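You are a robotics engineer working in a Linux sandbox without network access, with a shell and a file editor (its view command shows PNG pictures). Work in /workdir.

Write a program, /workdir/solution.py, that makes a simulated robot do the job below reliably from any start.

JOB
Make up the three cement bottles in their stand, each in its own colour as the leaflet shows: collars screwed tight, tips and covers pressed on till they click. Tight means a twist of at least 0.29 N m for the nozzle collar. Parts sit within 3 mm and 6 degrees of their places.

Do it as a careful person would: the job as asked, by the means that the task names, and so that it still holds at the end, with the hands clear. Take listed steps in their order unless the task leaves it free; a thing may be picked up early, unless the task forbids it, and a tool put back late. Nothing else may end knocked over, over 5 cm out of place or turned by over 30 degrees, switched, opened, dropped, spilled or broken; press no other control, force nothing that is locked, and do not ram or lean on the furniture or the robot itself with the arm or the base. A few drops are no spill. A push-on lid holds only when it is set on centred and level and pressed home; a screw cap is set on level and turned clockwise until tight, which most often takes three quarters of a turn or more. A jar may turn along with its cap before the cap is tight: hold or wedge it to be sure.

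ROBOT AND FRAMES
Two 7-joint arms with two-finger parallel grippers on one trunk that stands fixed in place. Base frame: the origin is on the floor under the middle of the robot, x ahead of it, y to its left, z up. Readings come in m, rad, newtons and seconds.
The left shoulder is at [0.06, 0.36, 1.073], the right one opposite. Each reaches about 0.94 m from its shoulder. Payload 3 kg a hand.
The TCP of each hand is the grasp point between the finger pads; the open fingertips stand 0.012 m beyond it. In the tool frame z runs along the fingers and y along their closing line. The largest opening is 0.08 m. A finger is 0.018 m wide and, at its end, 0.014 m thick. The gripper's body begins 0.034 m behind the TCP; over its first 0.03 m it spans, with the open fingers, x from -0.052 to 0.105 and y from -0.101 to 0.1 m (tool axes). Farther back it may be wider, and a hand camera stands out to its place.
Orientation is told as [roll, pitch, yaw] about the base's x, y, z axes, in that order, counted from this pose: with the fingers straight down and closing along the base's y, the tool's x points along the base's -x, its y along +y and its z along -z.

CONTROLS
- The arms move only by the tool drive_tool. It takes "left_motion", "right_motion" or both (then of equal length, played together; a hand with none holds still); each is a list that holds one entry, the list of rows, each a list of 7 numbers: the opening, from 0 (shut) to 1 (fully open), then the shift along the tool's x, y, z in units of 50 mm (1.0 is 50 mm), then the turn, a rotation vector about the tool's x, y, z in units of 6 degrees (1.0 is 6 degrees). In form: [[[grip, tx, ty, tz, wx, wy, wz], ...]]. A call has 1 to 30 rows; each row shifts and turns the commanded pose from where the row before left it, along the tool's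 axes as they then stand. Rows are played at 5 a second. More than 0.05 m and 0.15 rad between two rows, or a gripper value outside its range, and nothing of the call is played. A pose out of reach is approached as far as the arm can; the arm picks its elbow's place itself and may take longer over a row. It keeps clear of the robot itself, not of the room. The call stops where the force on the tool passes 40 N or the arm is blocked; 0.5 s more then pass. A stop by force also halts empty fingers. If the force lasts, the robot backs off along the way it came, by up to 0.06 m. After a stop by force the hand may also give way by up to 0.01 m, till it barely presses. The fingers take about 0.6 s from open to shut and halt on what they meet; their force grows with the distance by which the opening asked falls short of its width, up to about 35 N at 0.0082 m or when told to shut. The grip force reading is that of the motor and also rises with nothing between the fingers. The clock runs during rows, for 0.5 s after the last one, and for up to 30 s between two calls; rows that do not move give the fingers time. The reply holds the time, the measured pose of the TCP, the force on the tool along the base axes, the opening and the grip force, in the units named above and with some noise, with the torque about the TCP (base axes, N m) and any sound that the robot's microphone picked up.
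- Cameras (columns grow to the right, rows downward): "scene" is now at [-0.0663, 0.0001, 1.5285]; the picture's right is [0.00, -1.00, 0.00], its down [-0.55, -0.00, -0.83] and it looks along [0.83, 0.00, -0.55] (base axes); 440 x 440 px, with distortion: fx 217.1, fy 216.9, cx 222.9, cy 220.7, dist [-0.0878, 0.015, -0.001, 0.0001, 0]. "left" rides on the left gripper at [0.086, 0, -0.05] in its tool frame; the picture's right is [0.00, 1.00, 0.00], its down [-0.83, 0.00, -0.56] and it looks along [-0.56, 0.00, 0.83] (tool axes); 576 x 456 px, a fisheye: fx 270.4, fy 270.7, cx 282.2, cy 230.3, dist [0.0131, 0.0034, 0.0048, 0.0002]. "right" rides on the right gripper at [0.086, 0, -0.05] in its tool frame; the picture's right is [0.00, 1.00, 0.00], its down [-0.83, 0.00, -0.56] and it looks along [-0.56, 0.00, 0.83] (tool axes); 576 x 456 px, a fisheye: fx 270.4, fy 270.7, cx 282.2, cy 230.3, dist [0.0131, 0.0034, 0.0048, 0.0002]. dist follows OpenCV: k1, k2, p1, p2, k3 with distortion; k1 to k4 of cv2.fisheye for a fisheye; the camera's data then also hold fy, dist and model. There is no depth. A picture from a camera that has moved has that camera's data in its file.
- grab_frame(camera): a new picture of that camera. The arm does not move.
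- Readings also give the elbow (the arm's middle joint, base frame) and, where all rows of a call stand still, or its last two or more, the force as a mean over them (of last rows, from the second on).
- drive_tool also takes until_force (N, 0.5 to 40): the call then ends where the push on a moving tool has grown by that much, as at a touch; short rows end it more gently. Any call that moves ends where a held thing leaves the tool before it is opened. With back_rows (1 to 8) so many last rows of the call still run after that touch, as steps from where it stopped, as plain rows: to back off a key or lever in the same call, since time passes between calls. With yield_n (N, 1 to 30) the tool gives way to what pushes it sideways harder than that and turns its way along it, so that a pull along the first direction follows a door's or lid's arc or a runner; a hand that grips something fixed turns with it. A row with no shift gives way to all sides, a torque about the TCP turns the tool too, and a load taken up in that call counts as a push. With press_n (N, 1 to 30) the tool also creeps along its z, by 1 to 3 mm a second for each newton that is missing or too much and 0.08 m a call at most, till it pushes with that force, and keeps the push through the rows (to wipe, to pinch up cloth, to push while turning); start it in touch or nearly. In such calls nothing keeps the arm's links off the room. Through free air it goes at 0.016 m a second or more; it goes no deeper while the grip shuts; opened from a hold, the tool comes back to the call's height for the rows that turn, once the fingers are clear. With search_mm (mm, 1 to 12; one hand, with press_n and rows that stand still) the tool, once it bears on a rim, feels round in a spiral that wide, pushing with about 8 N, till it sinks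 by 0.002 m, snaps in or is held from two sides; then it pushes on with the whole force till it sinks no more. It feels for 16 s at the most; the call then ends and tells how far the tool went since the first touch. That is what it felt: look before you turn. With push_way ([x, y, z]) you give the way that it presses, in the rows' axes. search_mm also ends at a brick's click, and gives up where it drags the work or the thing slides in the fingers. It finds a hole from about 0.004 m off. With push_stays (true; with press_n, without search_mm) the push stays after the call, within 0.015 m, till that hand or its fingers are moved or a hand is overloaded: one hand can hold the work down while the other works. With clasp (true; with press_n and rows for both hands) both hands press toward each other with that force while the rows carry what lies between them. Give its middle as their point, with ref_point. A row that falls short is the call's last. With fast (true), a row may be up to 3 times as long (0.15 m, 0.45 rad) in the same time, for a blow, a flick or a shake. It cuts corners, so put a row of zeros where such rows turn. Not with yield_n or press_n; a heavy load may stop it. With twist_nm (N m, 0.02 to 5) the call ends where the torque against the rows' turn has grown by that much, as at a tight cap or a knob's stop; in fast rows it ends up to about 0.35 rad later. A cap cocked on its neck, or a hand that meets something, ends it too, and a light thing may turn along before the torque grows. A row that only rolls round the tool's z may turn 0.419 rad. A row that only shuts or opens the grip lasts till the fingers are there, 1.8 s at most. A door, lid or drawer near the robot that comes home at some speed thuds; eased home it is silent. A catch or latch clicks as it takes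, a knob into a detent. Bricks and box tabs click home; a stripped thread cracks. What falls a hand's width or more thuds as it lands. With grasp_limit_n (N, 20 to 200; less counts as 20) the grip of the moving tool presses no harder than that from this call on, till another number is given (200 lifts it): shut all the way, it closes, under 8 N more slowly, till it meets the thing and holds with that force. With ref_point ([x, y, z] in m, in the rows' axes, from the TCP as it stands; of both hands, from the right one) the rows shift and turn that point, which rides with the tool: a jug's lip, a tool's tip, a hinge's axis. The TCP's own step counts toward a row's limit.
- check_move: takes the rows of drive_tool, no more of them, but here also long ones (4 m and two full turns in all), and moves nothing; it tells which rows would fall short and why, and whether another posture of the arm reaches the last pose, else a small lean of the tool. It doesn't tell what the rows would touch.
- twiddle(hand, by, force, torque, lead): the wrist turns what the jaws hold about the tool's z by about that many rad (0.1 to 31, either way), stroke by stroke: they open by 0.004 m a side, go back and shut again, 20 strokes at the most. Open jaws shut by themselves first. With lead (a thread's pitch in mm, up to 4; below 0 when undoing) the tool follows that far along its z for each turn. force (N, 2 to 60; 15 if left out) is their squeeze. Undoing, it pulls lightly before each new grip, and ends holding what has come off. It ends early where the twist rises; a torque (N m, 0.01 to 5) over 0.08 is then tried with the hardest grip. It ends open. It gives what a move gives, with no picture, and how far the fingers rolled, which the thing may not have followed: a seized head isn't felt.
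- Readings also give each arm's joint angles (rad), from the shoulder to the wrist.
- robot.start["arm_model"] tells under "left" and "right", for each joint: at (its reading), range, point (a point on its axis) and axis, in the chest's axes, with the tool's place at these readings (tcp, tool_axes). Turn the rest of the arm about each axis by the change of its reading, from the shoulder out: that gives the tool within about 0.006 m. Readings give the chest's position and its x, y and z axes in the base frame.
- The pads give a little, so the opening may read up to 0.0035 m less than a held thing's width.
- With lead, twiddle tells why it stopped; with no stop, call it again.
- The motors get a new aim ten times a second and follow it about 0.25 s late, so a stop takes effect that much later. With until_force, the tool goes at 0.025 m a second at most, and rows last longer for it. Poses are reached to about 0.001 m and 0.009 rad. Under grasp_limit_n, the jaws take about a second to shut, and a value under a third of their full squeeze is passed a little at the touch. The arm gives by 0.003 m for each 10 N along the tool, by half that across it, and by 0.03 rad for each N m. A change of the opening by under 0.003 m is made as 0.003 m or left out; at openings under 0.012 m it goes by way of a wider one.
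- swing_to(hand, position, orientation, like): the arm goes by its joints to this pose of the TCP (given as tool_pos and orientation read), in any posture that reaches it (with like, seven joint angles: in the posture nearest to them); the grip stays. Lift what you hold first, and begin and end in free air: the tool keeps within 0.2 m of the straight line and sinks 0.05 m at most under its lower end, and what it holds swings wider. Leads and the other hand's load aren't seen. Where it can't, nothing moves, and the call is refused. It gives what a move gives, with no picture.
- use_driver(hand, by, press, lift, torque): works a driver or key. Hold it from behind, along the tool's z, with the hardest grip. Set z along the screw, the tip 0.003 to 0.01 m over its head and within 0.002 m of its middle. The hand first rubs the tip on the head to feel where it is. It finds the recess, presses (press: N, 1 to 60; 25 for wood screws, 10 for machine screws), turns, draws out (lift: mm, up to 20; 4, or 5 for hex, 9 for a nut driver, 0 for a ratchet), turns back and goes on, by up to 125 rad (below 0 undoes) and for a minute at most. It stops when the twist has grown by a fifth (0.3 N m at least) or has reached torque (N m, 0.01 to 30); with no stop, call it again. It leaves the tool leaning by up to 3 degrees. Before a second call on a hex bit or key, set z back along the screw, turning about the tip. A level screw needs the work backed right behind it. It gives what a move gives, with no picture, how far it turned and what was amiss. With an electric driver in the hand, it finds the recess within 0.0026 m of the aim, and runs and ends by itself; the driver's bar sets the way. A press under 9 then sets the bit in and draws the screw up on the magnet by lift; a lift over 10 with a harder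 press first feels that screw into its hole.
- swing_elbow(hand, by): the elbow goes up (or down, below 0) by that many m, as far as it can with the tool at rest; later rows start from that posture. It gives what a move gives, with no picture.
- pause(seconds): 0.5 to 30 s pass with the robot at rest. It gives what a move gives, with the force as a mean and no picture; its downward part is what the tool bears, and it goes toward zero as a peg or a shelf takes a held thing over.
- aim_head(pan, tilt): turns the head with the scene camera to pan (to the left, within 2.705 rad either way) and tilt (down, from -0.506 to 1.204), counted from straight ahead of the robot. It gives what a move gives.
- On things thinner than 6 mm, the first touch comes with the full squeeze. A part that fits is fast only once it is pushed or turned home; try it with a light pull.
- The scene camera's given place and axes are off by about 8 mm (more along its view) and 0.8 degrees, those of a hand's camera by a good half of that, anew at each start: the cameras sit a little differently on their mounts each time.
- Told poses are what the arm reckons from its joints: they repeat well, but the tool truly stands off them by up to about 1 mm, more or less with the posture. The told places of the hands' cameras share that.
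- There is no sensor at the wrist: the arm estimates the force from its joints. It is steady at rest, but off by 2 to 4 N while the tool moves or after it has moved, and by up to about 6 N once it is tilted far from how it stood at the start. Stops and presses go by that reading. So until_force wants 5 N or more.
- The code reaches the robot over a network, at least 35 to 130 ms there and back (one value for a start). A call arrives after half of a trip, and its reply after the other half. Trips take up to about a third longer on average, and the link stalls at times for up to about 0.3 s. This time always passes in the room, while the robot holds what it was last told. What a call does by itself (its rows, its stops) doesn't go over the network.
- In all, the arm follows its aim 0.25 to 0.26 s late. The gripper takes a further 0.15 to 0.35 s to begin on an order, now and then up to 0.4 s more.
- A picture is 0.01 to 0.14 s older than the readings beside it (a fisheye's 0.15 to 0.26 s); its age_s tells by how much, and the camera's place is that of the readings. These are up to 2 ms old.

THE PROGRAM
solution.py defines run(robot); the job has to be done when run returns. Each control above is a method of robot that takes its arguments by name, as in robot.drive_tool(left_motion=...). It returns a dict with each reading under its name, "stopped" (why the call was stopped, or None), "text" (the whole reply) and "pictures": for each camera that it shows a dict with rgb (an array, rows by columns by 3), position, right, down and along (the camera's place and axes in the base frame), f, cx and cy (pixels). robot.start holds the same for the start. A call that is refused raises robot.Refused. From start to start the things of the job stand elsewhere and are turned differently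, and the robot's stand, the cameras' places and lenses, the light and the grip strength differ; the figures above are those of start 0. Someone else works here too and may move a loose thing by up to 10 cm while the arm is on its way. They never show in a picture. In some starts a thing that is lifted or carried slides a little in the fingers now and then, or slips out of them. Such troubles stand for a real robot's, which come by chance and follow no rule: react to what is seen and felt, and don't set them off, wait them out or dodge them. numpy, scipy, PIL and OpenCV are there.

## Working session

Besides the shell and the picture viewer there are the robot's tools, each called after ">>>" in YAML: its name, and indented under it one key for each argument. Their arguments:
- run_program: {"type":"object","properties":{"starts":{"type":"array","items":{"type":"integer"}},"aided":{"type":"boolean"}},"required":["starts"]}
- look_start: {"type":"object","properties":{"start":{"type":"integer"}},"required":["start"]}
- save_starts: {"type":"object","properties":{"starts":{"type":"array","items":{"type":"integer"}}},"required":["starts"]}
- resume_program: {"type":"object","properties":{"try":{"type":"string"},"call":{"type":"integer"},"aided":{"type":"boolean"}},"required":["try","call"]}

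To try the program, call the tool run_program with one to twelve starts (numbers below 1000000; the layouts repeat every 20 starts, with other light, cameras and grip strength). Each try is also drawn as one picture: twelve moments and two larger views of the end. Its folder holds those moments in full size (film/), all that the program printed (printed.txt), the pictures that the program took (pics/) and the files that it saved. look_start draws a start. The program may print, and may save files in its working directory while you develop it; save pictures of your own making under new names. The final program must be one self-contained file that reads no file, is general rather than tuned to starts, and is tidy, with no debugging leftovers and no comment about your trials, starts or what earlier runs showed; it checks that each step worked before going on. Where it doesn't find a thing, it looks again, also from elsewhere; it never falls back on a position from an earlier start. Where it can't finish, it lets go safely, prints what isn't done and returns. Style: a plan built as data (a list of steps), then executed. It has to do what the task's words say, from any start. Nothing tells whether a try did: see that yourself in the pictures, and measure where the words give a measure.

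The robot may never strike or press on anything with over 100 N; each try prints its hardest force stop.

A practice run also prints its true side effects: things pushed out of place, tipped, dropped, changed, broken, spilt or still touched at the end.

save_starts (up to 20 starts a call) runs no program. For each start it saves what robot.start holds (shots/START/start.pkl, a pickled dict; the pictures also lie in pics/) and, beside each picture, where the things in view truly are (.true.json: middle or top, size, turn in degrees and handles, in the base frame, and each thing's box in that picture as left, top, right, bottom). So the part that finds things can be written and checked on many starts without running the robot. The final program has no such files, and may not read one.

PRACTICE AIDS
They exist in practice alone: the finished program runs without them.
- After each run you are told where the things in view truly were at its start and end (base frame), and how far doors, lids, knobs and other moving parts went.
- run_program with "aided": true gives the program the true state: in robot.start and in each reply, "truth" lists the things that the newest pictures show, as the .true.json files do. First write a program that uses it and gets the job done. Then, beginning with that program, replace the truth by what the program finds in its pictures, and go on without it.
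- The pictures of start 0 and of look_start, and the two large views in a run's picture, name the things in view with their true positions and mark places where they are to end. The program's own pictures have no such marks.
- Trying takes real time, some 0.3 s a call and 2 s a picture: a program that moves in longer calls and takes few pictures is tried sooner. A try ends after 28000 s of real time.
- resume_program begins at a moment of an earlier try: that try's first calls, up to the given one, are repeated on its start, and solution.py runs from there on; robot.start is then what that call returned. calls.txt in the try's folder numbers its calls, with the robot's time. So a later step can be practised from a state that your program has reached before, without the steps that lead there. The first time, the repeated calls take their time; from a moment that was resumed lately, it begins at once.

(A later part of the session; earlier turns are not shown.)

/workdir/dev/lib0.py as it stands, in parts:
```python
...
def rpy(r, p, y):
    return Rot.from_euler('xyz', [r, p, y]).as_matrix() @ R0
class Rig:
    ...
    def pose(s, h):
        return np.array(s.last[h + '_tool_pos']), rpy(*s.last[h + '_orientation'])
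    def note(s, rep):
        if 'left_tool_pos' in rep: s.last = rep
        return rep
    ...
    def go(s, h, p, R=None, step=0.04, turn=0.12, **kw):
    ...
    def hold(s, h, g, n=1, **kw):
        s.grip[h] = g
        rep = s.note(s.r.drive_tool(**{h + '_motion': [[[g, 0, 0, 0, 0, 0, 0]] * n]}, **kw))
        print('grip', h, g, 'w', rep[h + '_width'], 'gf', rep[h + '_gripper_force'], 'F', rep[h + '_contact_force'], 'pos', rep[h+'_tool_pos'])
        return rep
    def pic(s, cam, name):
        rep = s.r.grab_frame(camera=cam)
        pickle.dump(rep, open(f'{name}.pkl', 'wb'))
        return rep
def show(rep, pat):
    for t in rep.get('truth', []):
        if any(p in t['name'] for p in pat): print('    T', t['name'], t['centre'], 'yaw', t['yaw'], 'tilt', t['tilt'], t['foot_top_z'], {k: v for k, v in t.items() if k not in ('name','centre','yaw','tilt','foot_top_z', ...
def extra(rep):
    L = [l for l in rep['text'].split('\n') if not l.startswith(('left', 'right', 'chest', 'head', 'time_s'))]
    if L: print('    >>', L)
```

View /tmp/a.png

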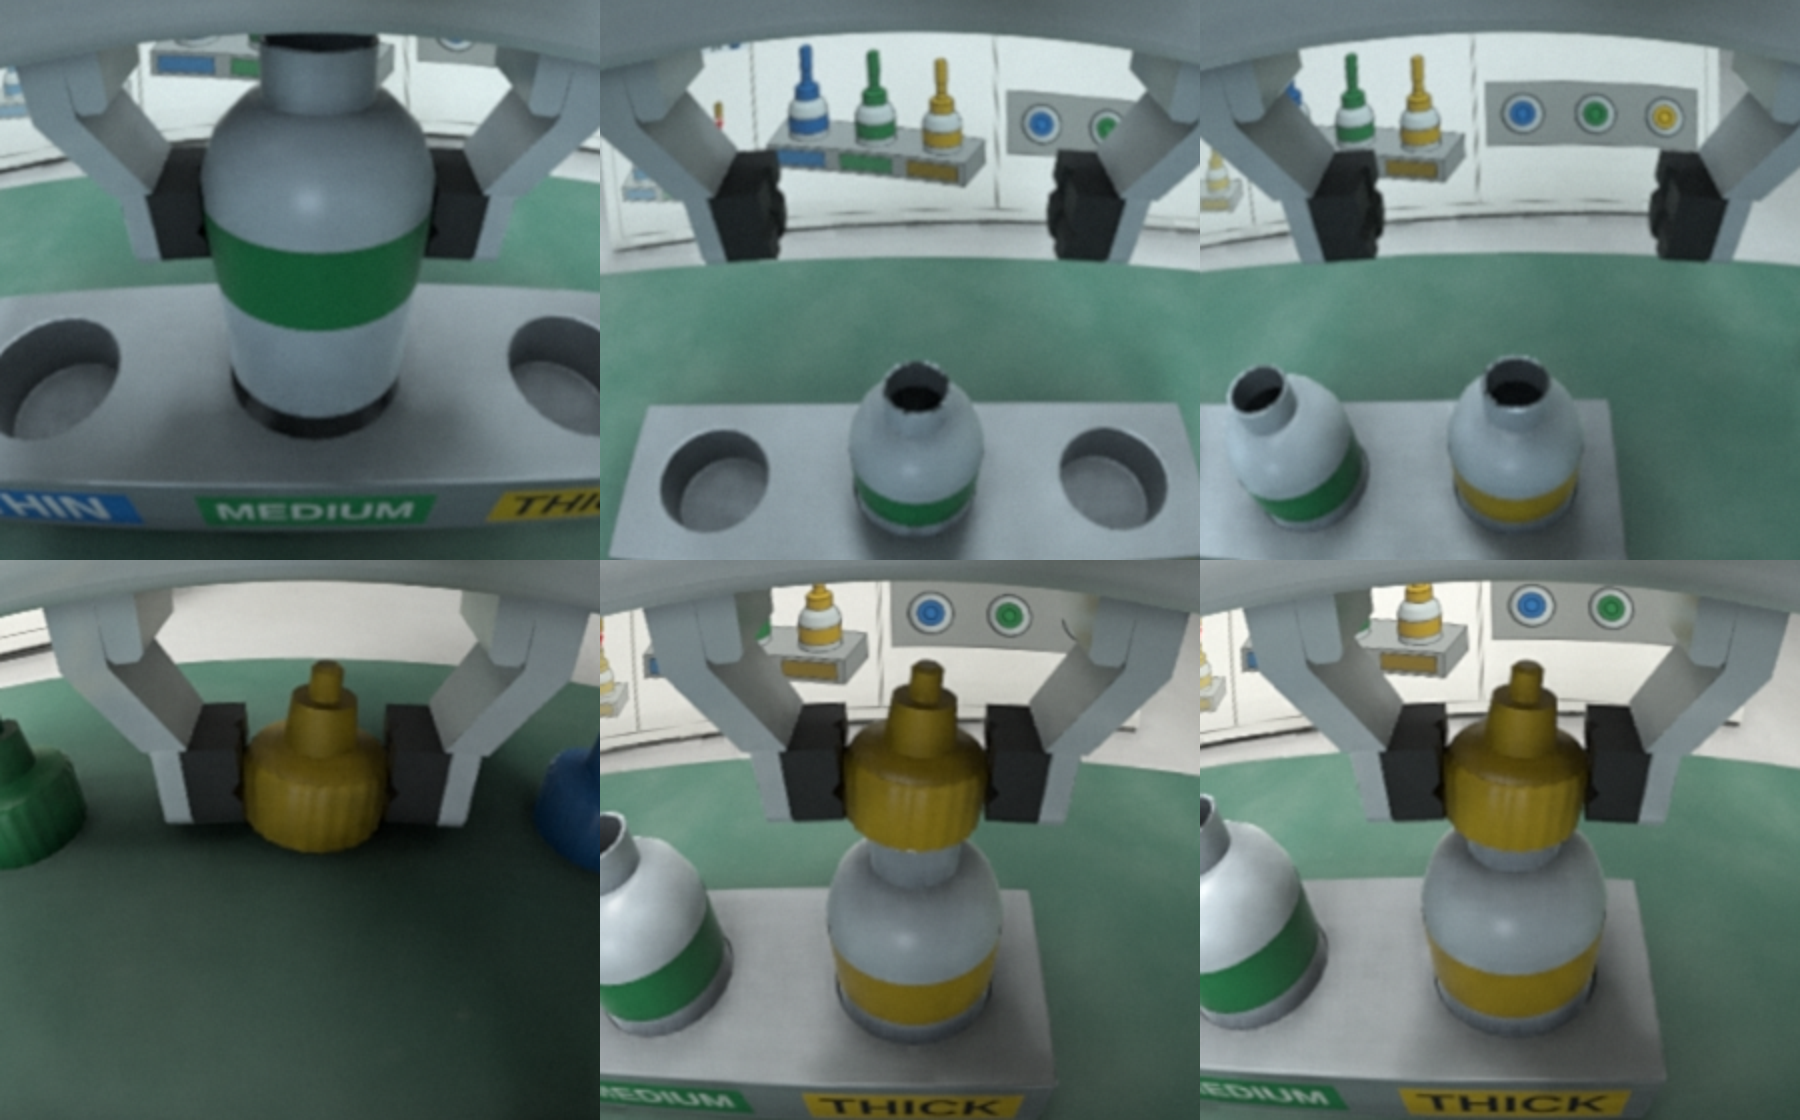

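```bash
cd /workdir; python3 -c "
from PIL import Image
import numpy as np
def f(p,box):
    im=Image.open(p).crop(box).rotate(180); a=np.array(im).astype(float)/255
    a=(a**0.5*255).astype(np.uint8)
    return Image.fromarray(a).resize((im.width*6,im.height*6),Image.BICUBIC)
W=Image.new('RGB',(1680,1080))
W.paste(f('runs/002_start0/pics/028_right.png',(150,290,430,380)),(0,0))
W.paste(f('runs/002_start0/pics/031_right.png',(220,290,350,380)),(0,540))
W.paste(f('runs/003_start0/pics/051_right.png',(210,290,360,380)),(780,540))
W.save('/tmp/a.png')
"
```

```text
(no output)
```

View /tmp/a.png

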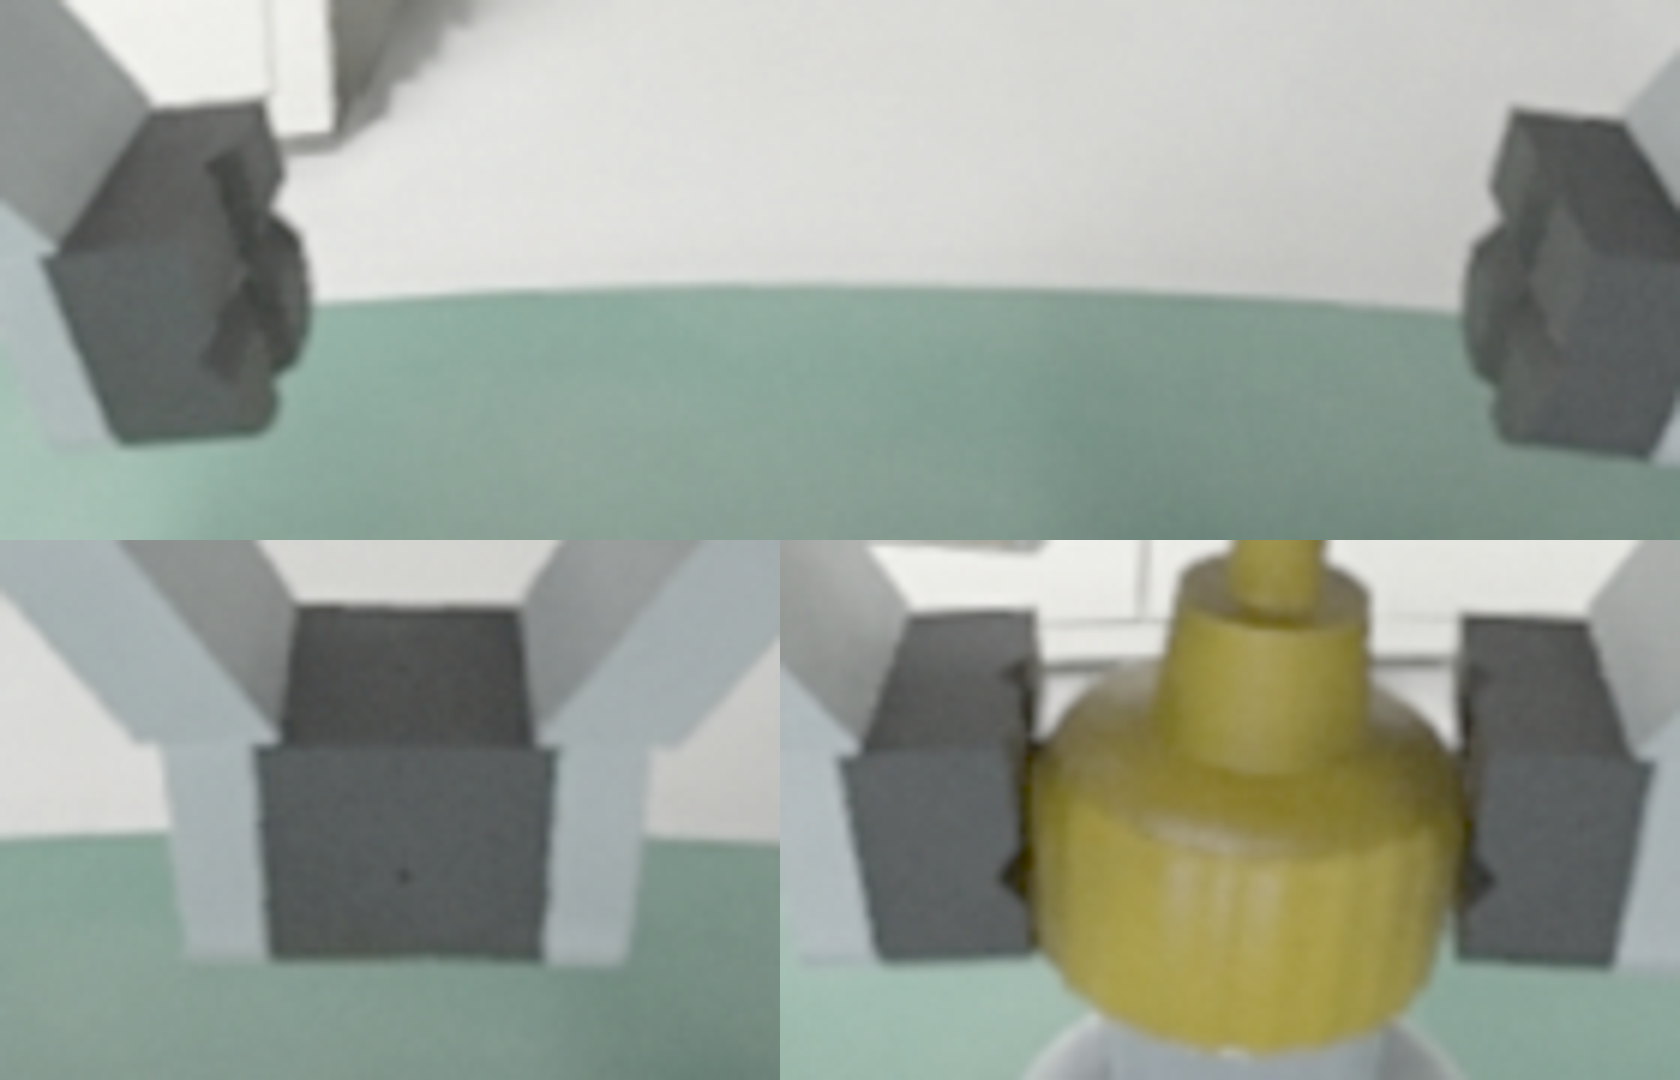

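```bash
cd /workdir; cat dev/lib0.py > solution.py; cat >> solution.py <<'EOF'
def run(robot):
    g = Rig(robot)
    D = rpy(0, 0, 0)
    g.grip['right'] = 0.5
    g.go('right', [0.83, -0.245, 0.80], D)
    for i in range(2): g.hold('right', 0.5, 2)
    for i in range(4): g.go('right', [0.83, -0.245, 0.80], D)
    for d in (0.0003, 0.0003, 0.0003, 0.0003, -0.0003, -0.0003, -0.0003, -0.0003):
        rep = g.note(robot.drive_tool(right_motion=[[[0.5, 0, d / 0.05, 0, 0, 0, 0]]]))
        print(d, rep['right_tool_pos'], rep['right_orientation'])
    for d in (0.0003, 0.0003, 0.0003, 0.0003, -0.0003, -0.0003, -0.0003, -0.0003):
        rep = g.note(robot.drive_tool(right_motion=[[[0.5, d / 0.05,0,  0, 0, 0, 0]]]))
        print(d, rep['right_tool_pos'], rep['right_orientation'])
    for y, z, lim in ((-0.245, 0.741, 20), (-0.185, 0.741, 200), (-0.305, 0.744, 20)):
        g.grip['right'] = 0.42
        g.go('right', [0.83, y, 0.79], D)
        g.go('right', [0.83, y, z+0.004], D, step=0.02)
        g.go('right', [0.83, y, z], D, step=0.002)
        g.go('right', [0.83, y, z], D, step=0.002)
        g.hold('right', 0.0, grasp_limit_n=lim)
        rep = g.pic('right', 'k0'); show(rep, ['collar'])
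        g.hold('right', 0.0, grasp_limit_n=200)
        g.go('right', [0.83, y, z+0.01], D)
        rep = g.pic('right', 'k0'); show(rep, ['collar'])
        g.go('right', [0.83, y, z], D, step=0.005)
        g.hold('right', 0.42)
        g.go('right', [0.83, y, 0.79], D)
EOF
```

```text
(no output)
```

>>> resume_program:
  try: "003_start0"
  call: 34
  aided: true

```text
start 0: the program ran to its end; ended at 100 s after 59 calls; force stops 0; side effects: none; picture: runs/004_start0/film.png
truly, at the start (base frame, m): blue-banded bottle middle [0.72, 0.385, 0.766], turned -90.0 degrees; green-banded bottle middle [0.81, 0.33, 0.766], turned -90.0 degrees; yellow-banded bottle middle [0.81, 0.435, 0.766], turned -90.0 degrees; nozzle collar middle [0.83, -0.305, 0.743], turned -90.0 degrees; dispensing tip middle [0.75, -0.235, 0.752], turned -90.0 degrees; tip cover middle [0.68, -0.285, 0.75], turned -90.0 degrees; nozzle collar middle [0.83, -0.185, 0.743], turned -90.0 degrees; dispensing tip middle [0.75, -0.285, 0.752], turned -90.0 degrees; tip cover middle [0.68, -0.235, 0.75], turned -90.0 degrees; nozzle collar middle [0.83, -0.245, 0.743], turned -90.0 degrees; dispensing tip middle [0.75, -0.185, 0.752], turned -90.0 degrees; tip cover middle [0.68, -0.185, 0.75], turned -90.0 degrees; bottle stand middle [0.755, 0.055, 0.742], turned -90.0 degrees; cement bottle board middle [0.75, 0.055, 0.73], turned -90.0 degrees
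truly, at the end (base frame, m): blue-banded bottle middle [0.755, 0.13, 0.772], turned -90.0 degrees; green-banded bottle middle [0.755, 0.055, 0.772], turned -90.0 degrees; yellow-banded bottle middle [0.755, -0.02, 0.772], turned -90.0 degrees; nozzle collar middle [0.831, -0.305, 0.743], turned -91.0 degrees; dispensing tip middle [0.75, -0.235, 0.752], turned -90.0 degrees; tip cover middle [0.68, -0.285, 0.75], turned -90.0 degrees; nozzle collar middle [0.83, -0.184, 0.743], turned -89.0 degrees; dispensing tip middle [0.75, -0.285, 0.752], turned -90.0 degrees; tip cover middle [0.68, -0.235, 0.75], turned -90.0 degrees; nozzle collar middle [0.83, -0.245, 0.743], turned -90.0 degrees; dispensing tip middle [0.75, -0.185, 0.752], turned -90.0 degrees; tip cover middle [0.68, -0.185, 0.75], turned -90.0 degrees; cement bottle board middle [0.75, 0.055, 0.73], turned -90.0 degrees; bottle stand middle [0.755, 0.055, 0.742], turned -90.0 degrees; leaflet middle [1.051, 0.056, 0.853], turned -87.0 degrees
.728, 0.758] {}
grip right 0.0 w 0.0256 gf 35.0 F [2.0, -1.5, 1.7] pos [0.8294, -0.1856, 0.7409]
go right [ 0.83  -0.185  0.751] err [ 0.3 -0.2  0.5] [ 0.11 -0.29  0.06] stop None F [0.6, -1.4, 0.5] T [-0.01, 0.12, -0.08] w 0.0256 t 85.2
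    T nozzle collar [0.83, -0.305, 0.743] yaw -90.0 tilt 0 [0.728, 0.758] {}
    T nozzle collar [0.831, -0.186, 0.755] yaw -89.0 tilt 1 [0.74, 0.771] {}
    T nozzle collar [0.83, -0.245, 0.743] yaw -90.0 tilt 0 [0.728, 0.758] {}
go right [ 0.83  -0.185  0.741] err [ 0.1  0.7 -0.4] [0.11 0.23 0.11] stop None F [2.5, -2.9, 1.4] T [0.15, 0.39, -0.01] w 0.0256 t 86.4
grip right 0.42 w 0.0336 gf 0.1 F [2.4, -2.8, 1.6] pos [0.8301, -0.1842, 0.7406]
go right [ 0.83  -0.185  0.79 ] err [ 0.3 -0.6 -0.3] [0.11 0.23 0.11] stop None F [-0.4, -2.0, 1.4] T [-0.1, 0.17, -0.1] w 0.0336 t 88.8
go right [ 0.83  -0.305  0.79 ] err [-0.5 -0.2  0.6] [ 0.   -0.29  0.11] stop None F [0.9, -1.3, -0.1] T [-0.08, 0.31, -0.01] w 0.0336 t 90.0
go right [ 0.83  -0.305  0.748] err [0.3 0.5 0.5] [-0.11 -0.11  0.11] stop None F [1.8, -1.8, 2.8] T [0.0, 0.29, 0.08] w 0.0336 t 91.2
go right [ 0.83  -0.305  0.744] err [0.3 0.3 0.2] [-0.11  0.29 -0.4 ] stop None F [1.2, -1.6, 2.4] T [-0.03, 0.31, -0.03] w 0.0336 t 92.3
go right [ 0.83  -0.305  0.744] err [-0.6  0.1 -0.2] [-0.11 -0.23  0.17] stop None F [1.4, -1.3, 2.6] T [-0.18, 0.2, 0.09] w 0.0336 t 93.1
grip right 0.0 w 0.026 gf 17.3 F [1.6, -1.2, 2.6] pos [0.8292, -0.3057, 0.7436]
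    T nozzle collar [0.83, -0.307, 0.745] yaw -90.0 tilt 3 [0.729, 0.76] {}
    T nozzle collar [0.83, -0.184, 0.743] yaw -89.0 tilt 0 [0.728, 0.758] {}
    T nozzle collar [0.83, -0.245, 0.743] yaw -90.0 tilt 0 [0.728, 0.758] {}
grip right 0.0 w 0.0256 gf 34.0 F [1.6, -1.2, 2.6] pos [0.8292, -0.3057, 0.7436]
go right [ 0.83  -0.305  0.754] err [ 0.2  0.5 -0.5] [-0.12  0.4   0.23] stop None F [0.6, -0.7, 0.7] T [-0.12, 0.13, -0.08] w 0.0256 t 96.8
    T nozzle collar [0.831, -0.305, 0.755] yaw -90.0 tilt 3 [0.739, 0.771] {}
    T nozzle collar [0.83, -0.184, 0.743] yaw -89.0 tilt 0 [0.728, 0.758] {}
    T nozzle collar [0.83, -0.245, 0.743] yaw -90.0 tilt 0 [0.728, 0.758] {}
go right [ 0.83  -0.305  0.744] err [ 0.1 -0.2  0.7] [ 0.52 -0.17 -0.29] stop None F [0.5, 0.0, 1.4] T [-0.24, 0.17, 0.04] w 0.0256 t 97.8
grip right 0.42 w 0.0336 gf 0.2 F [0.7, 0.0, 1.5] pos [0.8303, -0.3051, 0.745]
go right [ 0.83  -0.305  0.79 ] err [-0.1  0.2 -0.7] [-0.11 -0.11  0.11] stop None F [-0.4, -3.0, 0.7] T [0.06, 0.04, -0.1] w 0.0336 t 99.9
```

```bash
cd /workdir; cut -c1-170 runs/004_start0/printed.txt | head -52
```

```text
go right [ 0.83  -0.245  0.8  ] err [0.  1.  0.1] [0.   0.23 0.  ] stop None F [0.2, -1.6, 0.8] T [-0.18, 0.19, -0.02] w 0.04 t 50.4
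grip right 0.5 w 0.04 gf 0.0 F [0.2, -2.0, 0.9] pos [0.83, -0.2442, 0.8002]
grip right 0.5 w 0.04 gf 0.1 F [0.2, -2.1, 1.0] pos [0.8299, -0.2442, 0.8]
go right [ 0.83  -0.245  0.8  ] err [ 0.1 -0.1 -0.1] [0. 0. 0.] stop None F [0.7, -2.1, 1.1] T [0.17, 0.26, 0.03] w 0.04 t 53.0
go right [ 0.83  -0.245  0.8  ] err [ 0.1 -0.1  0. ] [0. 0. 0.] stop None F [0.6, -2.1, 1.1] T [0.17, 0.26, 0.04] w 0.04 t 53.8
go right [ 0.83  -0.245  0.8  ] err [ 0.  -0.1 -0.1] [0. 0. 0.] stop None F [0.7, -2.1, 1.0] T [0.18, 0.28, 0.02] w 0.04 t 54.5
go right [ 0.83  -0.245  0.8  ] err [ 0.  -0.4  1.2] [0. 0. 0.] stop None F [0.6, -2.2, -0.2] T [0.06, 0.22, 0.13] w 0.04 t 55.3
0.0003 [0.83, -0.2443, 0.8011] [0.0, 0.0, 0.0]
0.0003 [0.8301, -0.2443, 0.801] [0.0, 0.0, 0.0]
0.0003 [0.8301, -0.2443, 0.8011] [0.0, 0.0, 0.0]
0.0003 [0.8301, -0.2443, 0.8011] [0.0, 0.0, 0.0]
-0.0003 [0.8301, -0.2443, 0.8011] [0.0, 0.0, 0.0]
-0.0003 [0.8301, -0.2443, 0.8011] [0.0, 0.0, 0.0]
-0.0003 [0.8301, -0.2443, 0.8011] [0.0, 0.0, 0.0]
-0.0003 [0.83, -0.2446, 0.801] [0.0, 0.001, 0.0]
0.0003 [0.8301, -0.2451, 0.8011] [0.0, 0.0, 0.0]
0.0003 [0.8301, -0.2451, 0.801] [0.0, 0.0, 0.0]
0.0003 [0.8291, -0.2452, 0.8012] [0.0, 0.0, 0.0]
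0.0003 [0.8291, -0.2451, 0.8011] [0.0, 0.0, 0.0]
-0.0003 [0.8291, -0.2451, 0.8011] [0.0, 0.0, 0.0]
-0.0003 [0.8291, -0.2451, 0.8011] [0.0, 0.0, 0.0]
-0.0003 [0.8301, -0.2453, 0.8011] [0.0, 0.0, 0.0]
-0.0003 [0.8301, -0.2452, 0.8011] [0.0, 0.0, 0.0]
go right [ 0.83  -0.245  0.79 ] err [ 0.   0.1 -0.6] [0. 0. 0.] stop None F [-1.3, -2.6, 0.7] T [0.08, -0.11, -0.09] w 0.034 t 68.5
go right [ 0.83  -0.245  0.745] err [0.4 0.4 1.6] [0. 0. 0.] stop None F [0.4, -1.3, 0.0] T [-0.29, 0.22, 0.0] w 0.034 t 69.6
go right [ 0.83  -0.245  0.741] err [-0.2  0.  -1.2] [0. 0. 0.] stop None F [-0.7, -0.6, 3.2] T [-0.08, 0.29, -0.04] w 0.034 t 70.7
go right [ 0.83  -0.245  0.741] err [-0.2  0.  -0.2] [0. 0. 0.] stop None F [0.3, -0.8, 0.9] T [-0.21, 0.22, 0.09] w 0.034 t 71.5
grip right 0.0 w 0.026 gf 18.0 F [0.4, -0.8, 1.1] pos [0.8299, -0.245, 0.7409]
    T nozzle collar [0.83, -0.305, 0.743] yaw -90.0 tilt 0 [0.728, 0.758] {}
    T nozzle collar [0.83, -0.185, 0.743] yaw -90.0 tilt 0 [0.728, 0.758] {}
    T nozzle collar [0.83, -0.246, 0.745] yaw -90.0 tilt 3 [0.729, 0.76] {}
grip right 0.0 w 0.0256 gf 33.8 F [0.4, -0.8, 1.1] pos [0.8298, -0.245, 0.7409]
go right [ 0.83  -0.245  0.751] err [ 0.2 -0.1 -0.6] [0.   0.06 0.  ] stop None F [0.0, -1.0, -0.5] T [-0.1, 0.12, -0.19] w 0.0256 t 74.9
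    T nozzle collar [0.83, -0.305, 0.743] yaw -90.0 tilt 0 [0.728, 0.758] {}
    T nozzle collar [0.83, -0.185, 0.743] yaw -90.0 tilt 0 [0.728, 0.758] {}
    T nozzle collar [0.83, -0.246, 0.754] yaw -90.0 tilt 3 [0.738, 0.77] {}
go right [ 0.83  -0.245  0.741] err [-0.2 -0.1  0.5] [0.   0.06 0.  ] stop None F [0.3, -1.1, 1.4] T [-0.13, 0.14, 0.05] w 0.0256 t 75.9
grip right 0.42 w 0.0336 gf 0.2 F [0.3, -1.1, 1.4] pos [0.8299, -0.2451, 0.7414]
go right [ 0.83  -0.245  0.79 ] err [-0.4  0.  -0.9] [ 0.   -0.29  0.  ] stop None F [-0.1, -1.9, -0.8] T [0.02, 0.27, -0.03] w 0.0336 t 78.3
go right [ 0.83  -0.185  0.79 ] err [-0.7  0.8  1.2] [0.   0.11 0.  ] stop None F [-0.1, -2.0, 2.0] T [-0.07, 0.03, 0.05] w 0.0336 t 79.2
go right [ 0.83  -0.185  0.745] err [ 0.6 -0.6 -0.4] [ 0.11 -0.17  0.11] stop None F [0.4, -0.6, 1.0] T [-0.03, 0.23, -0.1] w 0.0336 t 80.5
go right [ 0.83  -0.185  0.741] err [ 0.4  0.4 -0.2] [ 0.11 -0.17  0.11] stop None F [1.8, -1.2, 1.3] T [-0.06, 0.33, 0.13] w 0.0336 t 81.5
go right [ 0.83  -0.185  0.741] err [-0.6 -0.6 -0.1] [-0.4   0.29 -0.51] stop None F [1.9, -1.7, 1.7] T [-0.08, 0.28, 0.1] w 0.0336 t 82.2
grip right 0.0 w 0.0256 gf 35.2 F [2.0, -1.5, 1.7] pos [0.8294, -0.1856, 0.7408]
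    T nozzle collar [0.83, -0.305, 0.743] yaw -90.0 tilt 0 [0.728, 0.758] {}
    T nozzle collar [0.83, -0.186, 0.744] yaw -90.0 tilt 1 [0.729, 0.76] {}
    T nozzle collar [0.83, -0.245, 0.743] yaw -90.0 tilt 0 [0.728, 0.758] {}
grip right 0.0 w 0.0256 gf 35.0 F [2.0, -1.5, 1.7] pos [0.8294, -0.1856, 0.7409]
go right [ 0.83  -0.185  0.751] err [ 0.3 -0.2  0.5] [ 0.11 -0.29  0.06] stop None F [0.6, -1.4, 0.5] T [-0.01, 0.12, -0.08] w 0.0256 t 85.2
    T nozzle collar [0.83, -0.305, 0.743] yaw -90.0 tilt 0 [0.728, 0.758] {}
    T nozzle collar [0.831, -0.186, 0.755] yaw -89.0 tilt 1 [0.74, 0.771] {}
    T nozzle collar [0.83, -0.245, 0.743] yaw -90.0 tilt 0 [0.728, 0.758] {}
```

```bash
cd /workdir; cat dev/lib0.py > solution.py; cat >> solution.py <<'EOF'
def st(rep,h='right'):
    print('  pos', rep[h+'_tool_pos'], rep[h+'_orientation'], 'F', rep[h+'_contact_force'], 'T', rep[h+'_wrist_torque'], 'w', rep[h+'_width'], 't', rep['time_s']); extra(rep)
def tr(g, pats=('yellow-b','collar')):
    rep = g.r.grab_frame(camera='right')
    for t in rep['truth']:
        if any(p in t['name'] for p in pats) and t['centre'][1] > -0.1 and t['centre'][1] < 0.02: print('    T', t['name'], t['centre'], 'yaw', t['yaw'], 'tilt', t['tilt'])
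def run(robot):
    g = Rig(robot)
    rep = g.note(robot.drive_tool(right_motion=[[[0,0,0,0,0,0,0]]*5], press_n=8)); st(rep); tr(g)
    rep = g.note(robot.drive_tool(right_motion=[[[0,0,0,0,0,0,0]]*5], press_n=10, search_mm=4)); st(rep); tr(g)
    for i in range(6):
        rep = g.note(robot.drive_tool(right_motion=[[[0,0,0,0,0,0,1]]*5], press_n=8, twist_nm=0.35)); st(rep); tr(g)
EOF
```

```text
(no output)
```

>>> resume_program:
  try: "003_start0"
  call: 43
  aided: true

```text
start 0: the program ran to its end; ended at 86 s after 16 calls; force stops 0; side effects: bottle yellow collar is still touched; picture: runs/005_start0/film.png
truly, at the start (base frame, m): blue-banded bottle middle [0.72, 0.385, 0.766], turned -90.0 degrees; green-banded bottle middle [0.81, 0.33, 0.766], turned -90.0 degrees; yellow-banded bottle middle [0.81, 0.435, 0.766], turned -90.0 degrees; nozzle collar middle [0.83, -0.305, 0.743], turned -90.0 degrees; dispensing tip middle [0.75, -0.235, 0.752], turned -90.0 degrees; tip cover middle [0.68, -0.285, 0.75], turned -90.0 degrees; nozzle collar middle [0.83, -0.185, 0.743], turned -90.0 degrees; dispensing tip middle [0.75, -0.285, 0.752], turned -90.0 degrees; tip cover middle [0.68, -0.235, 0.75], turned -90.0 degrees; nozzle collar middle [0.83, -0.245, 0.743], turned -90.0 degrees; dispensing tip middle [0.75, -0.185, 0.752], turned -90.0 degrees; tip cover middle [0.68, -0.185, 0.75], turned -90.0 degrees; bottle stand middle [0.755, 0.055, 0.742], turned -90.0 degrees; cement bottle board middle [0.75, 0.055, 0.73], turned -90.0 degrees
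truly, at the end (base frame, m): blue-banded bottle middle [0.755, 0.13, 0.772], turned -91.0 degrees; green-banded bottle middle [0.754, 0.055, 0.772], turned -90.0 degrees; yellow-banded bottle middle [0.752, -0.018, 0.775], turned -74.0 degrees; nozzle collar middle [0.83, -0.305, 0.743], turned -90.0 degrees; dispensing tip middle [0.75, -0.235, 0.752], turned -90.0 degrees; tip cover middle [0.68, -0.285, 0.75], turned -90.0 degrees; nozzle collar middle [0.83, -0.185, 0.743], turned -90.0 degrees; dispensing tip middle [0.75, -0.285, 0.752], turned -90.0 degrees; tip cover middle [0.68, -0.235, 0.75], turned -90.0 degrees; nozzle collar middle [0.751, -0.017, 0.825], turned 155.0 degrees; dispensing tip middle [0.75, -0.185, 0.752], turned -90.0 degrees; tip cover middle [0.68, -0.185, 0.75], turned -90.0 degrees; bottle stand middle [0.754, 0.055, 0.742], turned -90.0 degrees; cement bottle board middle [0.75, 0.055, 0.73], turned -90.0 degrees; leaflet middle [1.051, 0.056, 0.853], turned -87.0 degrees
  pos [0.7551, -0.0198, 0.8209] [-0.005, -0.005, -0.002] F [1.1, -3.4, 7.0] T [-0.21, 0.29, -0.1] w 0.0256 t 60.4
    T yellow-banded bottle [0.755, -0.02, 0.772] yaw -90.0 tilt 1
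    T nozzle collar [0.755, -0.02, 0.823] yaw -90.0 tilt 1
  pos [0.7524, -0.0178, 0.8207] [0.0, -0.007, -0.014] F [0.7, -3.8, 7.8] T [-0.08, 0.22, 0.13] w 0.0256 t 77.2
    >> ['the right tool went since the first touch: [-0.0028, 0.002, -0.0002]']
    T yellow-banded bottle [0.754, -0.019, 0.772] yaw -70.0 tilt 2
    T nozzle collar [0.752, -0.018, 0.823] yaw -90.0 tilt 2
  pos [0.7528, -0.0175, 0.8204] [0.004, -0.007, -0.537] F [1.6, -4.0, 8.8] T [-0.18, 0.04, -0.08] w 0.0256 t 78.8
    T yellow-banded bottle [0.754, -0.019, 0.772] yaw -72.0 tilt 2
    T nozzle collar [0.753, -0.017, 0.823] yaw -120.0 tilt 2
  pos [0.7527, -0.0174, 0.8202] [0.012, -0.007, -1.059] F [3.6, -3.0, 8.6] T [0.07, 0.3, -0.06] w 0.0256 t 80.4
    T yellow-banded bottle [0.754, -0.018, 0.772] yaw -73.0 tilt 2
    T nozzle collar [0.753, -0.017, 0.823] yaw -150.0 tilt 2
  pos [0.7533, -0.0172, 0.8199] [0.012, 0.0, -1.583] F [4.3, -3.8, 8.2] T [-0.09, -0.09, -0.12] w 0.0256 t 82.4
    T yellow-banded bottle [0.754, -0.018, 0.772] yaw -74.0 tilt 2
    T nozzle collar [0.754, -0.017, 0.822] yaw 180.0 tilt 1
  pos [0.7507, -0.0178, 0.8214] [0.009, 0.0, -2.026] F [2.3, -4.2, 0.0] T [0.07, -0.15, -0.06] w 0.0256 t 84.4
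    T yellow-banded bottle [0.752, -0.019, 0.774] yaw -74.0 tilt 2
    T nozzle collar [0.751, -0.018, 0.824] yaw 155.0 tilt 2
  pos [0.7509, -0.0176, 0.8219] [0.007, 0.0, -2.026] F [1.7, -4.1, 0.0] T [-0.11, -0.21, -0.04] w 0.0256 t 85.4
    T yellow-banded bottle [0.752, -0.018, 0.775] yaw -74.0 tilt 2
    T nozzle collar [0.751, -0.018, 0.825] yaw 155.0 tilt 2
  pos [0.7505, -0.0176, 0.822] [0.009, 0.0, -2.026] F [1.5, -4.3, 0.2] T [-0.13, -0.2, -0.03] w 0.0256 t 86.2
    T yellow-banded bottle [0.752, -0.018, 0.775] yaw -74.0 tilt 2
    T nozzle collar [0.751, -0.017, 0.825] yaw 155.0 tilt 2
```

```bash
cd /workdir; cut -c1-400 runs/005_start0/printed.txt
```

```text
  pos [0.7551, -0.0198, 0.8209] [-0.005, -0.005, -0.002] F [1.1, -3.4, 7.0] T [-0.21, 0.29, -0.1] w 0.0256 t 60.4
    T yellow-banded bottle [0.755, -0.02, 0.772] yaw -90.0 tilt 1
    T nozzle collar [0.755, -0.02, 0.823] yaw -90.0 tilt 1
  pos [0.7524, -0.0178, 0.8207] [0.0, -0.007, -0.014] F [0.7, -3.8, 7.8] T [-0.08, 0.22, 0.13] w 0.0256 t 77.2
    >> ['the right tool went since the first touch: [-0.0028, 0.002, -0.0002]']
    T yellow-banded bottle [0.754, -0.019, 0.772] yaw -70.0 tilt 2
    T nozzle collar [0.752, -0.018, 0.823] yaw -90.0 tilt 2
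  pos [0.7528, -0.0175, 0.8204] [0.004, -0.007, -0.537] F [1.6, -4.0, 8.8] T [-0.18, 0.04, -0.08] w 0.0256 t 78.8
    T yellow-banded bottle [0.754, -0.019, 0.772] yaw -72.0 tilt 2
    T nozzle collar [0.753, -0.017, 0.823] yaw -120.0 tilt 2
  pos [0.7527, -0.0174, 0.8202] [0.012, -0.007, -1.059] F [3.6, -3.0, 8.6] T [0.07, 0.3, -0.06] w 0.0256 t 80.4
    T yellow-banded bottle [0.754, -0.018, 0.772] yaw -73.0 tilt 2
    T nozzle collar [0.753, -0.017, 0.823] yaw -150.0 tilt 2
  pos [0.7533, -0.0172, 0.8199] [0.012, 0.0, -1.583] F [4.3, -3.8, 8.2] T [-0.09, -0.09, -0.12] w 0.0256 t 82.4
    T yellow-banded bottle [0.754, -0.018, 0.772] yaw -74.0 tilt 2
    T nozzle collar [0.754, -0.017, 0.822] yaw 180.0 tilt 1
  pos [0.7507, -0.0178, 0.8214] [0.009, 0.0, -2.026] F [2.3, -4.2, 0.0] T [0.07, -0.15, -0.06] w 0.0256 t 84.4
    T yellow-banded bottle [0.752, -0.019, 0.774] yaw -74.0 tilt 2
    T nozzle collar [0.751, -0.018, 0.824] yaw 155.0 tilt 2
  pos [0.7509, -0.0176, 0.8219] [0.007, 0.0, -2.026] F [1.7, -4.1, 0.0] T [-0.11, -0.21, -0.04] w 0.0256 t 85.4
    T yellow-banded bottle [0.752, -0.018, 0.775] yaw -74.0 tilt 2
    T nozzle collar [0.751, -0.018, 0.825] yaw 155.0 tilt 2
  pos [0.7505, -0.0176, 0.822] [0.009, 0.0, -2.026] F [1.5, -4.3, 0.2] T [-0.13, -0.2, -0.03] w 0.0256 t 86.2
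    T yellow-banded bottle [0.752, -0.018, 0.775] yaw -74.0 tilt 2
    T nozzle collar [0.751, -0.017, 0.825] yaw 155.0 tilt 2
```

```bash
cd /workdir; cat >> dev/lib0.py <<'EOF'
def st(rep,h='right'):
    print('  pos', rep[h+'_tool_pos'], rep[h+'_orientation'], 'F', rep[h+'_contact_force'], 'T', rep[h+'_wrist_torque'], 'w', rep[h+'_width'], 't', rep['time_s']); extra(rep)
def tr(g, lo=-0.1, hi=0.02, cam='right'):
    rep = g.r.grab_frame(camera=cam)
    print('    T', '; '.join(f"{t['name'][:12]} {t['centre']} y{t['yaw']} t{t['tilt']}" for t in rep['truth'] if (lo < t['centre'][1] < hi and 'board' not in t['name'] and 'leaf' not in t['name']) or 'stand' in t['name']))
EOF
cat dev/lib0.py > solution.py; cat >> solution.py <<'EOF'
def run(robot):
    g = Rig(robot)
    rep = g.note(robot.drive_tool(right_motion=[[[0,0,0,0,0,0,0]]*5], press_n=8)); st(rep); tr(g)
    for i in range(6):
        rep = g.note(robot.twiddle(hand='right', by=3.14, force=30, torque=0.35, lead=3)); st(rep); tr(g)
EOF
```

```text
(no output)
```

>>> resume_program:
  try: "003_start0"
  call: 43
  aided: true

```text
start 0: the program ran to its end; ended at 199 s after 14 calls; force stops 0; side effects: none; picture: runs/006_start0/film.png
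truly, at the start (base frame, m): blue-banded bottle middle [0.72, 0.385, 0.766], turned -90.0 degrees; green-banded bottle middle [0.81, 0.33, 0.766], turned -90.0 degrees; yellow-banded bottle middle [0.81, 0.435, 0.766], turned -90.0 degrees; nozzle collar middle [0.83, -0.305, 0.743], turned -90.0 degrees; dispensing tip middle [0.75, -0.235, 0.752], turned -90.0 degrees; tip cover middle [0.68, -0.285, 0.75], turned -90.0 degrees; nozzle collar middle [0.83, -0.185, 0.743], turned -90.0 degrees; dispensing tip middle [0.75, -0.285, 0.752], turned -90.0 degrees; tip cover middle [0.68, -0.235, 0.75], turned -90.0 degrees; nozzle collar middle [0.83, -0.245, 0.743], turned -90.0 degrees; dispensing tip middle [0.75, -0.185, 0.752], turned -90.0 degrees; tip cover middle [0.68, -0.185, 0.75], turned -90.0 degrees; bottle stand middle [0.755, 0.055, 0.742], turned -90.0 degrees; cement bottle board middle [0.75, 0.055, 0.73], turned -90.0 degrees
truly, at the end (base frame, m): blue-banded bottle middle [0.755, 0.13, 0.772], turned -90.0 degrees; green-banded bottle middle [0.755, 0.055, 0.772], turned -90.0 degrees; yellow-banded bottle middle [0.756, -0.02, 0.772], turned 143.0 degrees; nozzle collar middle [0.83, -0.305, 0.743], turned -90.0 degrees; dispensing tip middle [0.75, -0.235, 0.752], turned -90.0 degrees; tip cover middle [0.68, -0.285, 0.75], turned -90.0 degrees; nozzle collar middle [0.83, -0.185, 0.743], turned -90.0 degrees; dispensing tip middle [0.75, -0.285, 0.752], turned -90.0 degrees; tip cover middle [0.68, -0.235, 0.75], turned -90.0 degrees; nozzle collar middle [0.756, -0.02, 0.821], turned -91.0 degrees; dispensing tip middle [0.75, -0.185, 0.752], turned -90.0 degrees; tip cover middle [0.68, -0.185, 0.75], turned -90.0 degrees; bottle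 stand middle [0.755, 0.055, 0.742], turned -90.0 degrees; cement bottle board middle [0.75, 0.055, 0.73], turned -90.0 degrees; leaflet middle [1.051, 0.056, 0.853], turned -87.0 degrees
  pos [0.7551, -0.0198, 0.8209] [-0.005, -0.005, -0.002] F [1.1, -3.4, 7.0] T [-0.21, 0.29, -0.1] w 0.0256 t 60.4
    T yellow-bande [0.755, -0.02, 0.772] y-90.0 t1; nozzle colla [0.755, -0.02, 0.823] y-90.0 t1; bottle stand [0.755, 0.055, 0.742] y-90.0 t0
  pos [0.7549, -0.02, 0.8207] [0.0, -0.002, -1.049] F [1.9, -1.7, 1.1] T [-0.03, 0.28, -0.08] w 0.0396 t 76.3
    >> ['fingers rolled: 3.142', 'strokes: 2']
    T yellow-bande [0.756, -0.02, 0.772] y148.0 t0; nozzle colla [0.756, -0.02, 0.822] y90.0 t0; bottle stand [0.755, 0.055, 0.742] y-90.0 t0
  pos [0.7551, -0.0197, 0.8205] [-0.005, 0.0, -1.05] F [0.1, -1.6, 0.4] T [-0.04, -0.05, -0.1] w 0.0408 t 101.0
    >> ['fingers rolled: 3.142', 'strokes: 3']
    T yellow-bande [0.756, -0.02, 0.772] y13.0 t0; nozzle colla [0.756, -0.02, 0.822] y-90.0 t0; bottle stand [0.755, 0.055, 0.742] y-90.0 t0
  pos [0.7553, -0.0196, 0.82] [-0.005, 0.007, -1.049] F [0.6, 0.1, 1.0] T [-0.02, 0.22, -0.16] w 0.0408 t 125.5
    >> ['fingers rolled: 3.142', 'strokes: 3']
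    T yellow-bande [0.756, -0.02, 0.772] y-143.0 t0; nozzle colla [0.756, -0.02, 0.822] y91.0 t0; bottle stand [0.755, 0.055, 0.742] y-90.0 t0
  pos [0.7558, -0.0197, 0.8196] [-0.005, 0.007, -1.052] F [1.2, 0.5, -0.7] T [-0.3, 0.38, 0.14] w 0.0408 t 149.7
    >> ['fingers rolled: 3.142', 'strokes: 3']
    T yellow-bande [0.755, -0.02, 0.772] y77.0 t0; nozzle colla [0.755, -0.02, 0.822] y-89.0 t0; bottle stand [0.755, 0.055, 0.742] y-90.0 t0
  pos [0.7552, -0.0206, 0.8193] [-0.005, 0.009, -1.056] F [3.2, -1.6, -0.4] T [-0.24, 0.38, -0.02] w 0.0408 t 173.9
    >> ['fingers rolled: 3.142', 'strokes: 3']
    T yellow-bande [0.755, -0.02, 0.772] y-63.0 t0; nozzle colla [0.755, -0.02, 0.821] y90.0 t0; bottle stand [0.755, 0.055, 0.742] y-90.0 t0
  pos [0.7549, -0.0201, 0.8193] [0.0, 0.007, -1.059] F [2.3, 0.5, -0.1] T [-0.21, 0.2, 0.11] w 0.0408 t 198.5
    >> ['fingers rolled: 3.142', 'strokes: 3']
    T yellow-bande [0.756, -0.02, 0.772] y143.0 t0; nozzle colla [0.756, -0.02, 0.821] y-91.0 t0; bottle stand [0.755, 0.055, 0.742] y-90.0 t0
```

```bash
cd /workdir; cat dev/lib0.py > solution.py; cat >> solution.py <<'EOF'
def run(robot):
    g = Rig(robot)
    rep = g.note(robot.drive_tool(right_motion=[[[0,0,0,0,0,0,0]]*5], press_n=8)); st(rep); tr(g)
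    rep = g.note(robot.drive_tool(right_motion=[[[0,0,0,0,0,0,2]]*8], press_n=8)); st(rep); tr(g)
    for k in range(3):
        z = g.pose('right')[0][2]
        g.hold('right', 0.45)
        g.go('right', [0.755,-0.02, z], rpy(0,0,0.3), turn=0.14)
        g.go('right', [0.755,-0.02, z-0.002], rpy(0,0,2.4), turn=0.14)
        g.go('right', [0.755,-0.02, z-0.002], rpy(0,0,2.4), turn=0.14)
        g.hold('right', 0.0)
        rep = g.note(robot.drive_tool(right_motion=[[[0,0,0,0,0,0,0]]*5], press_n=25, push_stays=True)); st(rep); tr(g)
        for i in range(5):
            rep = g.note(robot.drive_tool(right_motion=[[[0,0,0,0,0,0,1]]*8], press_n=25, push_stays=True)); st(rep); tr(g)
EOF
```

```text
(no output)
```

>>> resume_program:
  try: "003_start0"
  call: 43
  aided: true

```text
start 0: the program ran to its end; ended at 133 s after 55 calls; force stops 0; side effects: bottle yellow is still touched; bottle yellow collar is still touched; picture: runs/007_start0/film.png
truly, at the start (base frame, m): blue-banded bottle middle [0.72, 0.385, 0.766], turned -90.0 degrees; green-banded bottle middle [0.81, 0.33, 0.766], turned -90.0 degrees; yellow-banded bottle middle [0.81, 0.435, 0.766], turned -90.0 degrees; nozzle collar middle [0.83, -0.305, 0.743], turned -90.0 degrees; dispensing tip middle [0.75, -0.235, 0.752], turned -90.0 degrees; tip cover middle [0.68, -0.285, 0.75], turned -90.0 degrees; nozzle collar middle [0.83, -0.185, 0.743], turned -90.0 degrees; dispensing tip middle [0.75, -0.285, 0.752], turned -90.0 degrees; tip cover middle [0.68, -0.235, 0.75], turned -90.0 degrees; nozzle collar middle [0.83, -0.245, 0.743], turned -90.0 degrees; dispensing tip middle [0.75, -0.185, 0.752], turned -90.0 degrees; tip cover middle [0.68, -0.185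, 0.75], turned -90.0 degrees; bottle stand middle [0.755, 0.055, 0.742], turned -90.0 degrees; cement bottle board middle [0.75, 0.055, 0.73], turned -90.0 degrees
truly, at the end (base frame, m): blue-banded bottle middle [0.757, 0.131, 0.772], turned -90.0 degrees; green-banded bottle middle [0.756, 0.055, 0.772], turned -90.0 degrees; yellow-banded bottle middle [0.758, -0.018, 0.772], turned -126.0 degrees; nozzle collar middle [0.83, -0.305, 0.743], turned -90.0 degrees; dispensing tip middle [0.75, -0.235, 0.752], turned -90.0 degrees; tip cover middle [0.68, -0.285, 0.75], turned -90.0 degrees; nozzle collar middle [0.83, -0.185, 0.743], turned -90.0 degrees; dispensing tip middle [0.75, -0.285, 0.752], turned -90.0 degrees; tip cover middle [0.68, -0.235, 0.75], turned -90.0 degrees; nozzle collar middle [0.758, -0.018, 0.817], turned -139.0 degrees; dispensing tip middle [0.75, -0.185, 0.752], turned -90.0 degrees; tip cover middle [0.68, -0.185, 0.75], turned -90.0 degrees; bottle stand middle [0.757, 0.056, 0.742], turned -90.0 degrees; cement bottle board middle [0.75, 0.055, 0.73], turned -90.0 degrees; leaflet middle [1.051, 0.056, 0.853], turned -87.0 degrees
zzle colla [0.757, -0.019, 0.819] y111.0 t1; bottle stand [0.756, 0.055, 0.742] y-90.0 t0
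  pos [0.757, -0.0189, 0.8121] [0.009, 0.011, -1.792] F [-2.6, -2.9, 24.1] T [-0.24, 0.25, -0.2] w 0.0252 t 109.2
    T yellow-bande [0.757, -0.019, 0.772] y-89.0 t0; nozzle colla [0.757, -0.019, 0.818] y63.0 t0; bottle stand [0.756, 0.056, 0.742] y-90.0 t0
grip right 0.45 w 0.0336 gf 25.9 F [-1.6, 0.0, 12.0] pos [0.7565, -0.0193, 0.8038]
go right [ 0.755  -0.02    0.8121] err [-2.  -0.4 -6.4] [-0.18  0.18  0.11] stop None F [1.9, -1.2, 1.5] T [0.01, 0.37, -0.17] w 0.0356 t 114.4
go right [ 0.755  -0.02    0.8101] err [-0.7  0.4 -0.1] [-0.04  0.04  0.  ] stop None F [0.1, -2.0, 0.2] T [0.08, 0.13, -0.1] w 0.0356 t 117.9
go right [ 0.755  -0.02    0.8101] err [ 0.3 -0.1 -0.3] [-0.09  0.24 -0.34] stop None F [-0.3, -1.3, 0.5] T [0.05, 0.13, -0.11] w 0.0356 t 118.7
grip right 0.0 w 0.0256 gf 35.5 F [0.2, -1.4, 1.0] pos [0.7555, -0.02, 0.8101]
  pos [0.757, -0.0197, 0.8099] [-0.002, -0.002, 2.396] F [-7.4, -4.4, 25.2] T [-0.05, 0.46, -0.12] w 0.0256 t 121.5
    T yellow-bande [0.757, -0.02, 0.772] y-51.0 t1; nozzle colla [0.757, -0.02, 0.819] y101.0 t0; bottle stand [0.756, 0.056, 0.742] y-90.0 t0
  pos [0.7572, -0.0196, 0.8096] [-0.003, -0.002, 1.567] F [-5.0, -2.4, 25.3] T [-0.27, 0.28, 0.07] w 0.0256 t 123.7
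    T yellow-bande [0.757, -0.019, 0.772] y-61.0 t1; nozzle colla [0.758, -0.02, 0.818] y54.0 t1; bottle stand [0.756, 0.056, 0.742] y-90.0 t0
  pos [0.7574, -0.0185, 0.8095] [0.003, -0.002, 0.726] F [-6.3, -2.6, 24.7] T [-0.1, 0.37, 0.17] w 0.0256 t 125.9
    T yellow-bande [0.757, -0.018, 0.772] y-77.0 t1; nozzle colla [0.758, -0.019, 0.818] y5.0 t1; bottle stand [0.756, 0.056, 0.742] y-90.0 t0
  pos [0.7577, -0.0188, 0.8096] [0.007, -0.011, -0.108] F [-4.7, -2.1, 24.4] T [-0.09, 0.23, 0.1] w 0.0256 t 128.2
    T yellow-bande [0.758, -0.019, 0.772] y-85.0 t1; nozzle colla [0.759, -0.019, 0.818] y-43.0 t1; bottle stand [0.756, 0.056, 0.742] y-90.0 t0
  pos [0.7574, -0.0186, 0.8093] [0.007, -0.005, -0.944] F [-4.3, -2.0, 24.4] T [-0.25, 0.3, 0.04] w 0.0256 t 130.3
    T yellow-bande [0.758, -0.019, 0.772] y-101.0 t1; nozzle colla [0.758, -0.019, 0.818] y-91.0 t1; bottle stand [0.756, 0.056, 0.742] y-90.0 t0
  pos [0.7574, -0.0184, 0.8093] [0.004, 0.009, -1.785] F [-4.2, -1.9, 24.3] T [-0.13, 0.38, 0.19] w 0.0256 t 132.7
    T yellow-bande [0.758, -0.018, 0.772] y-126.0 t0; nozzle colla [0.758, -0.018, 0.817] y-139.0 t0; bottle stand [0.757, 0.056, 0.742] y-90.0 t0
```

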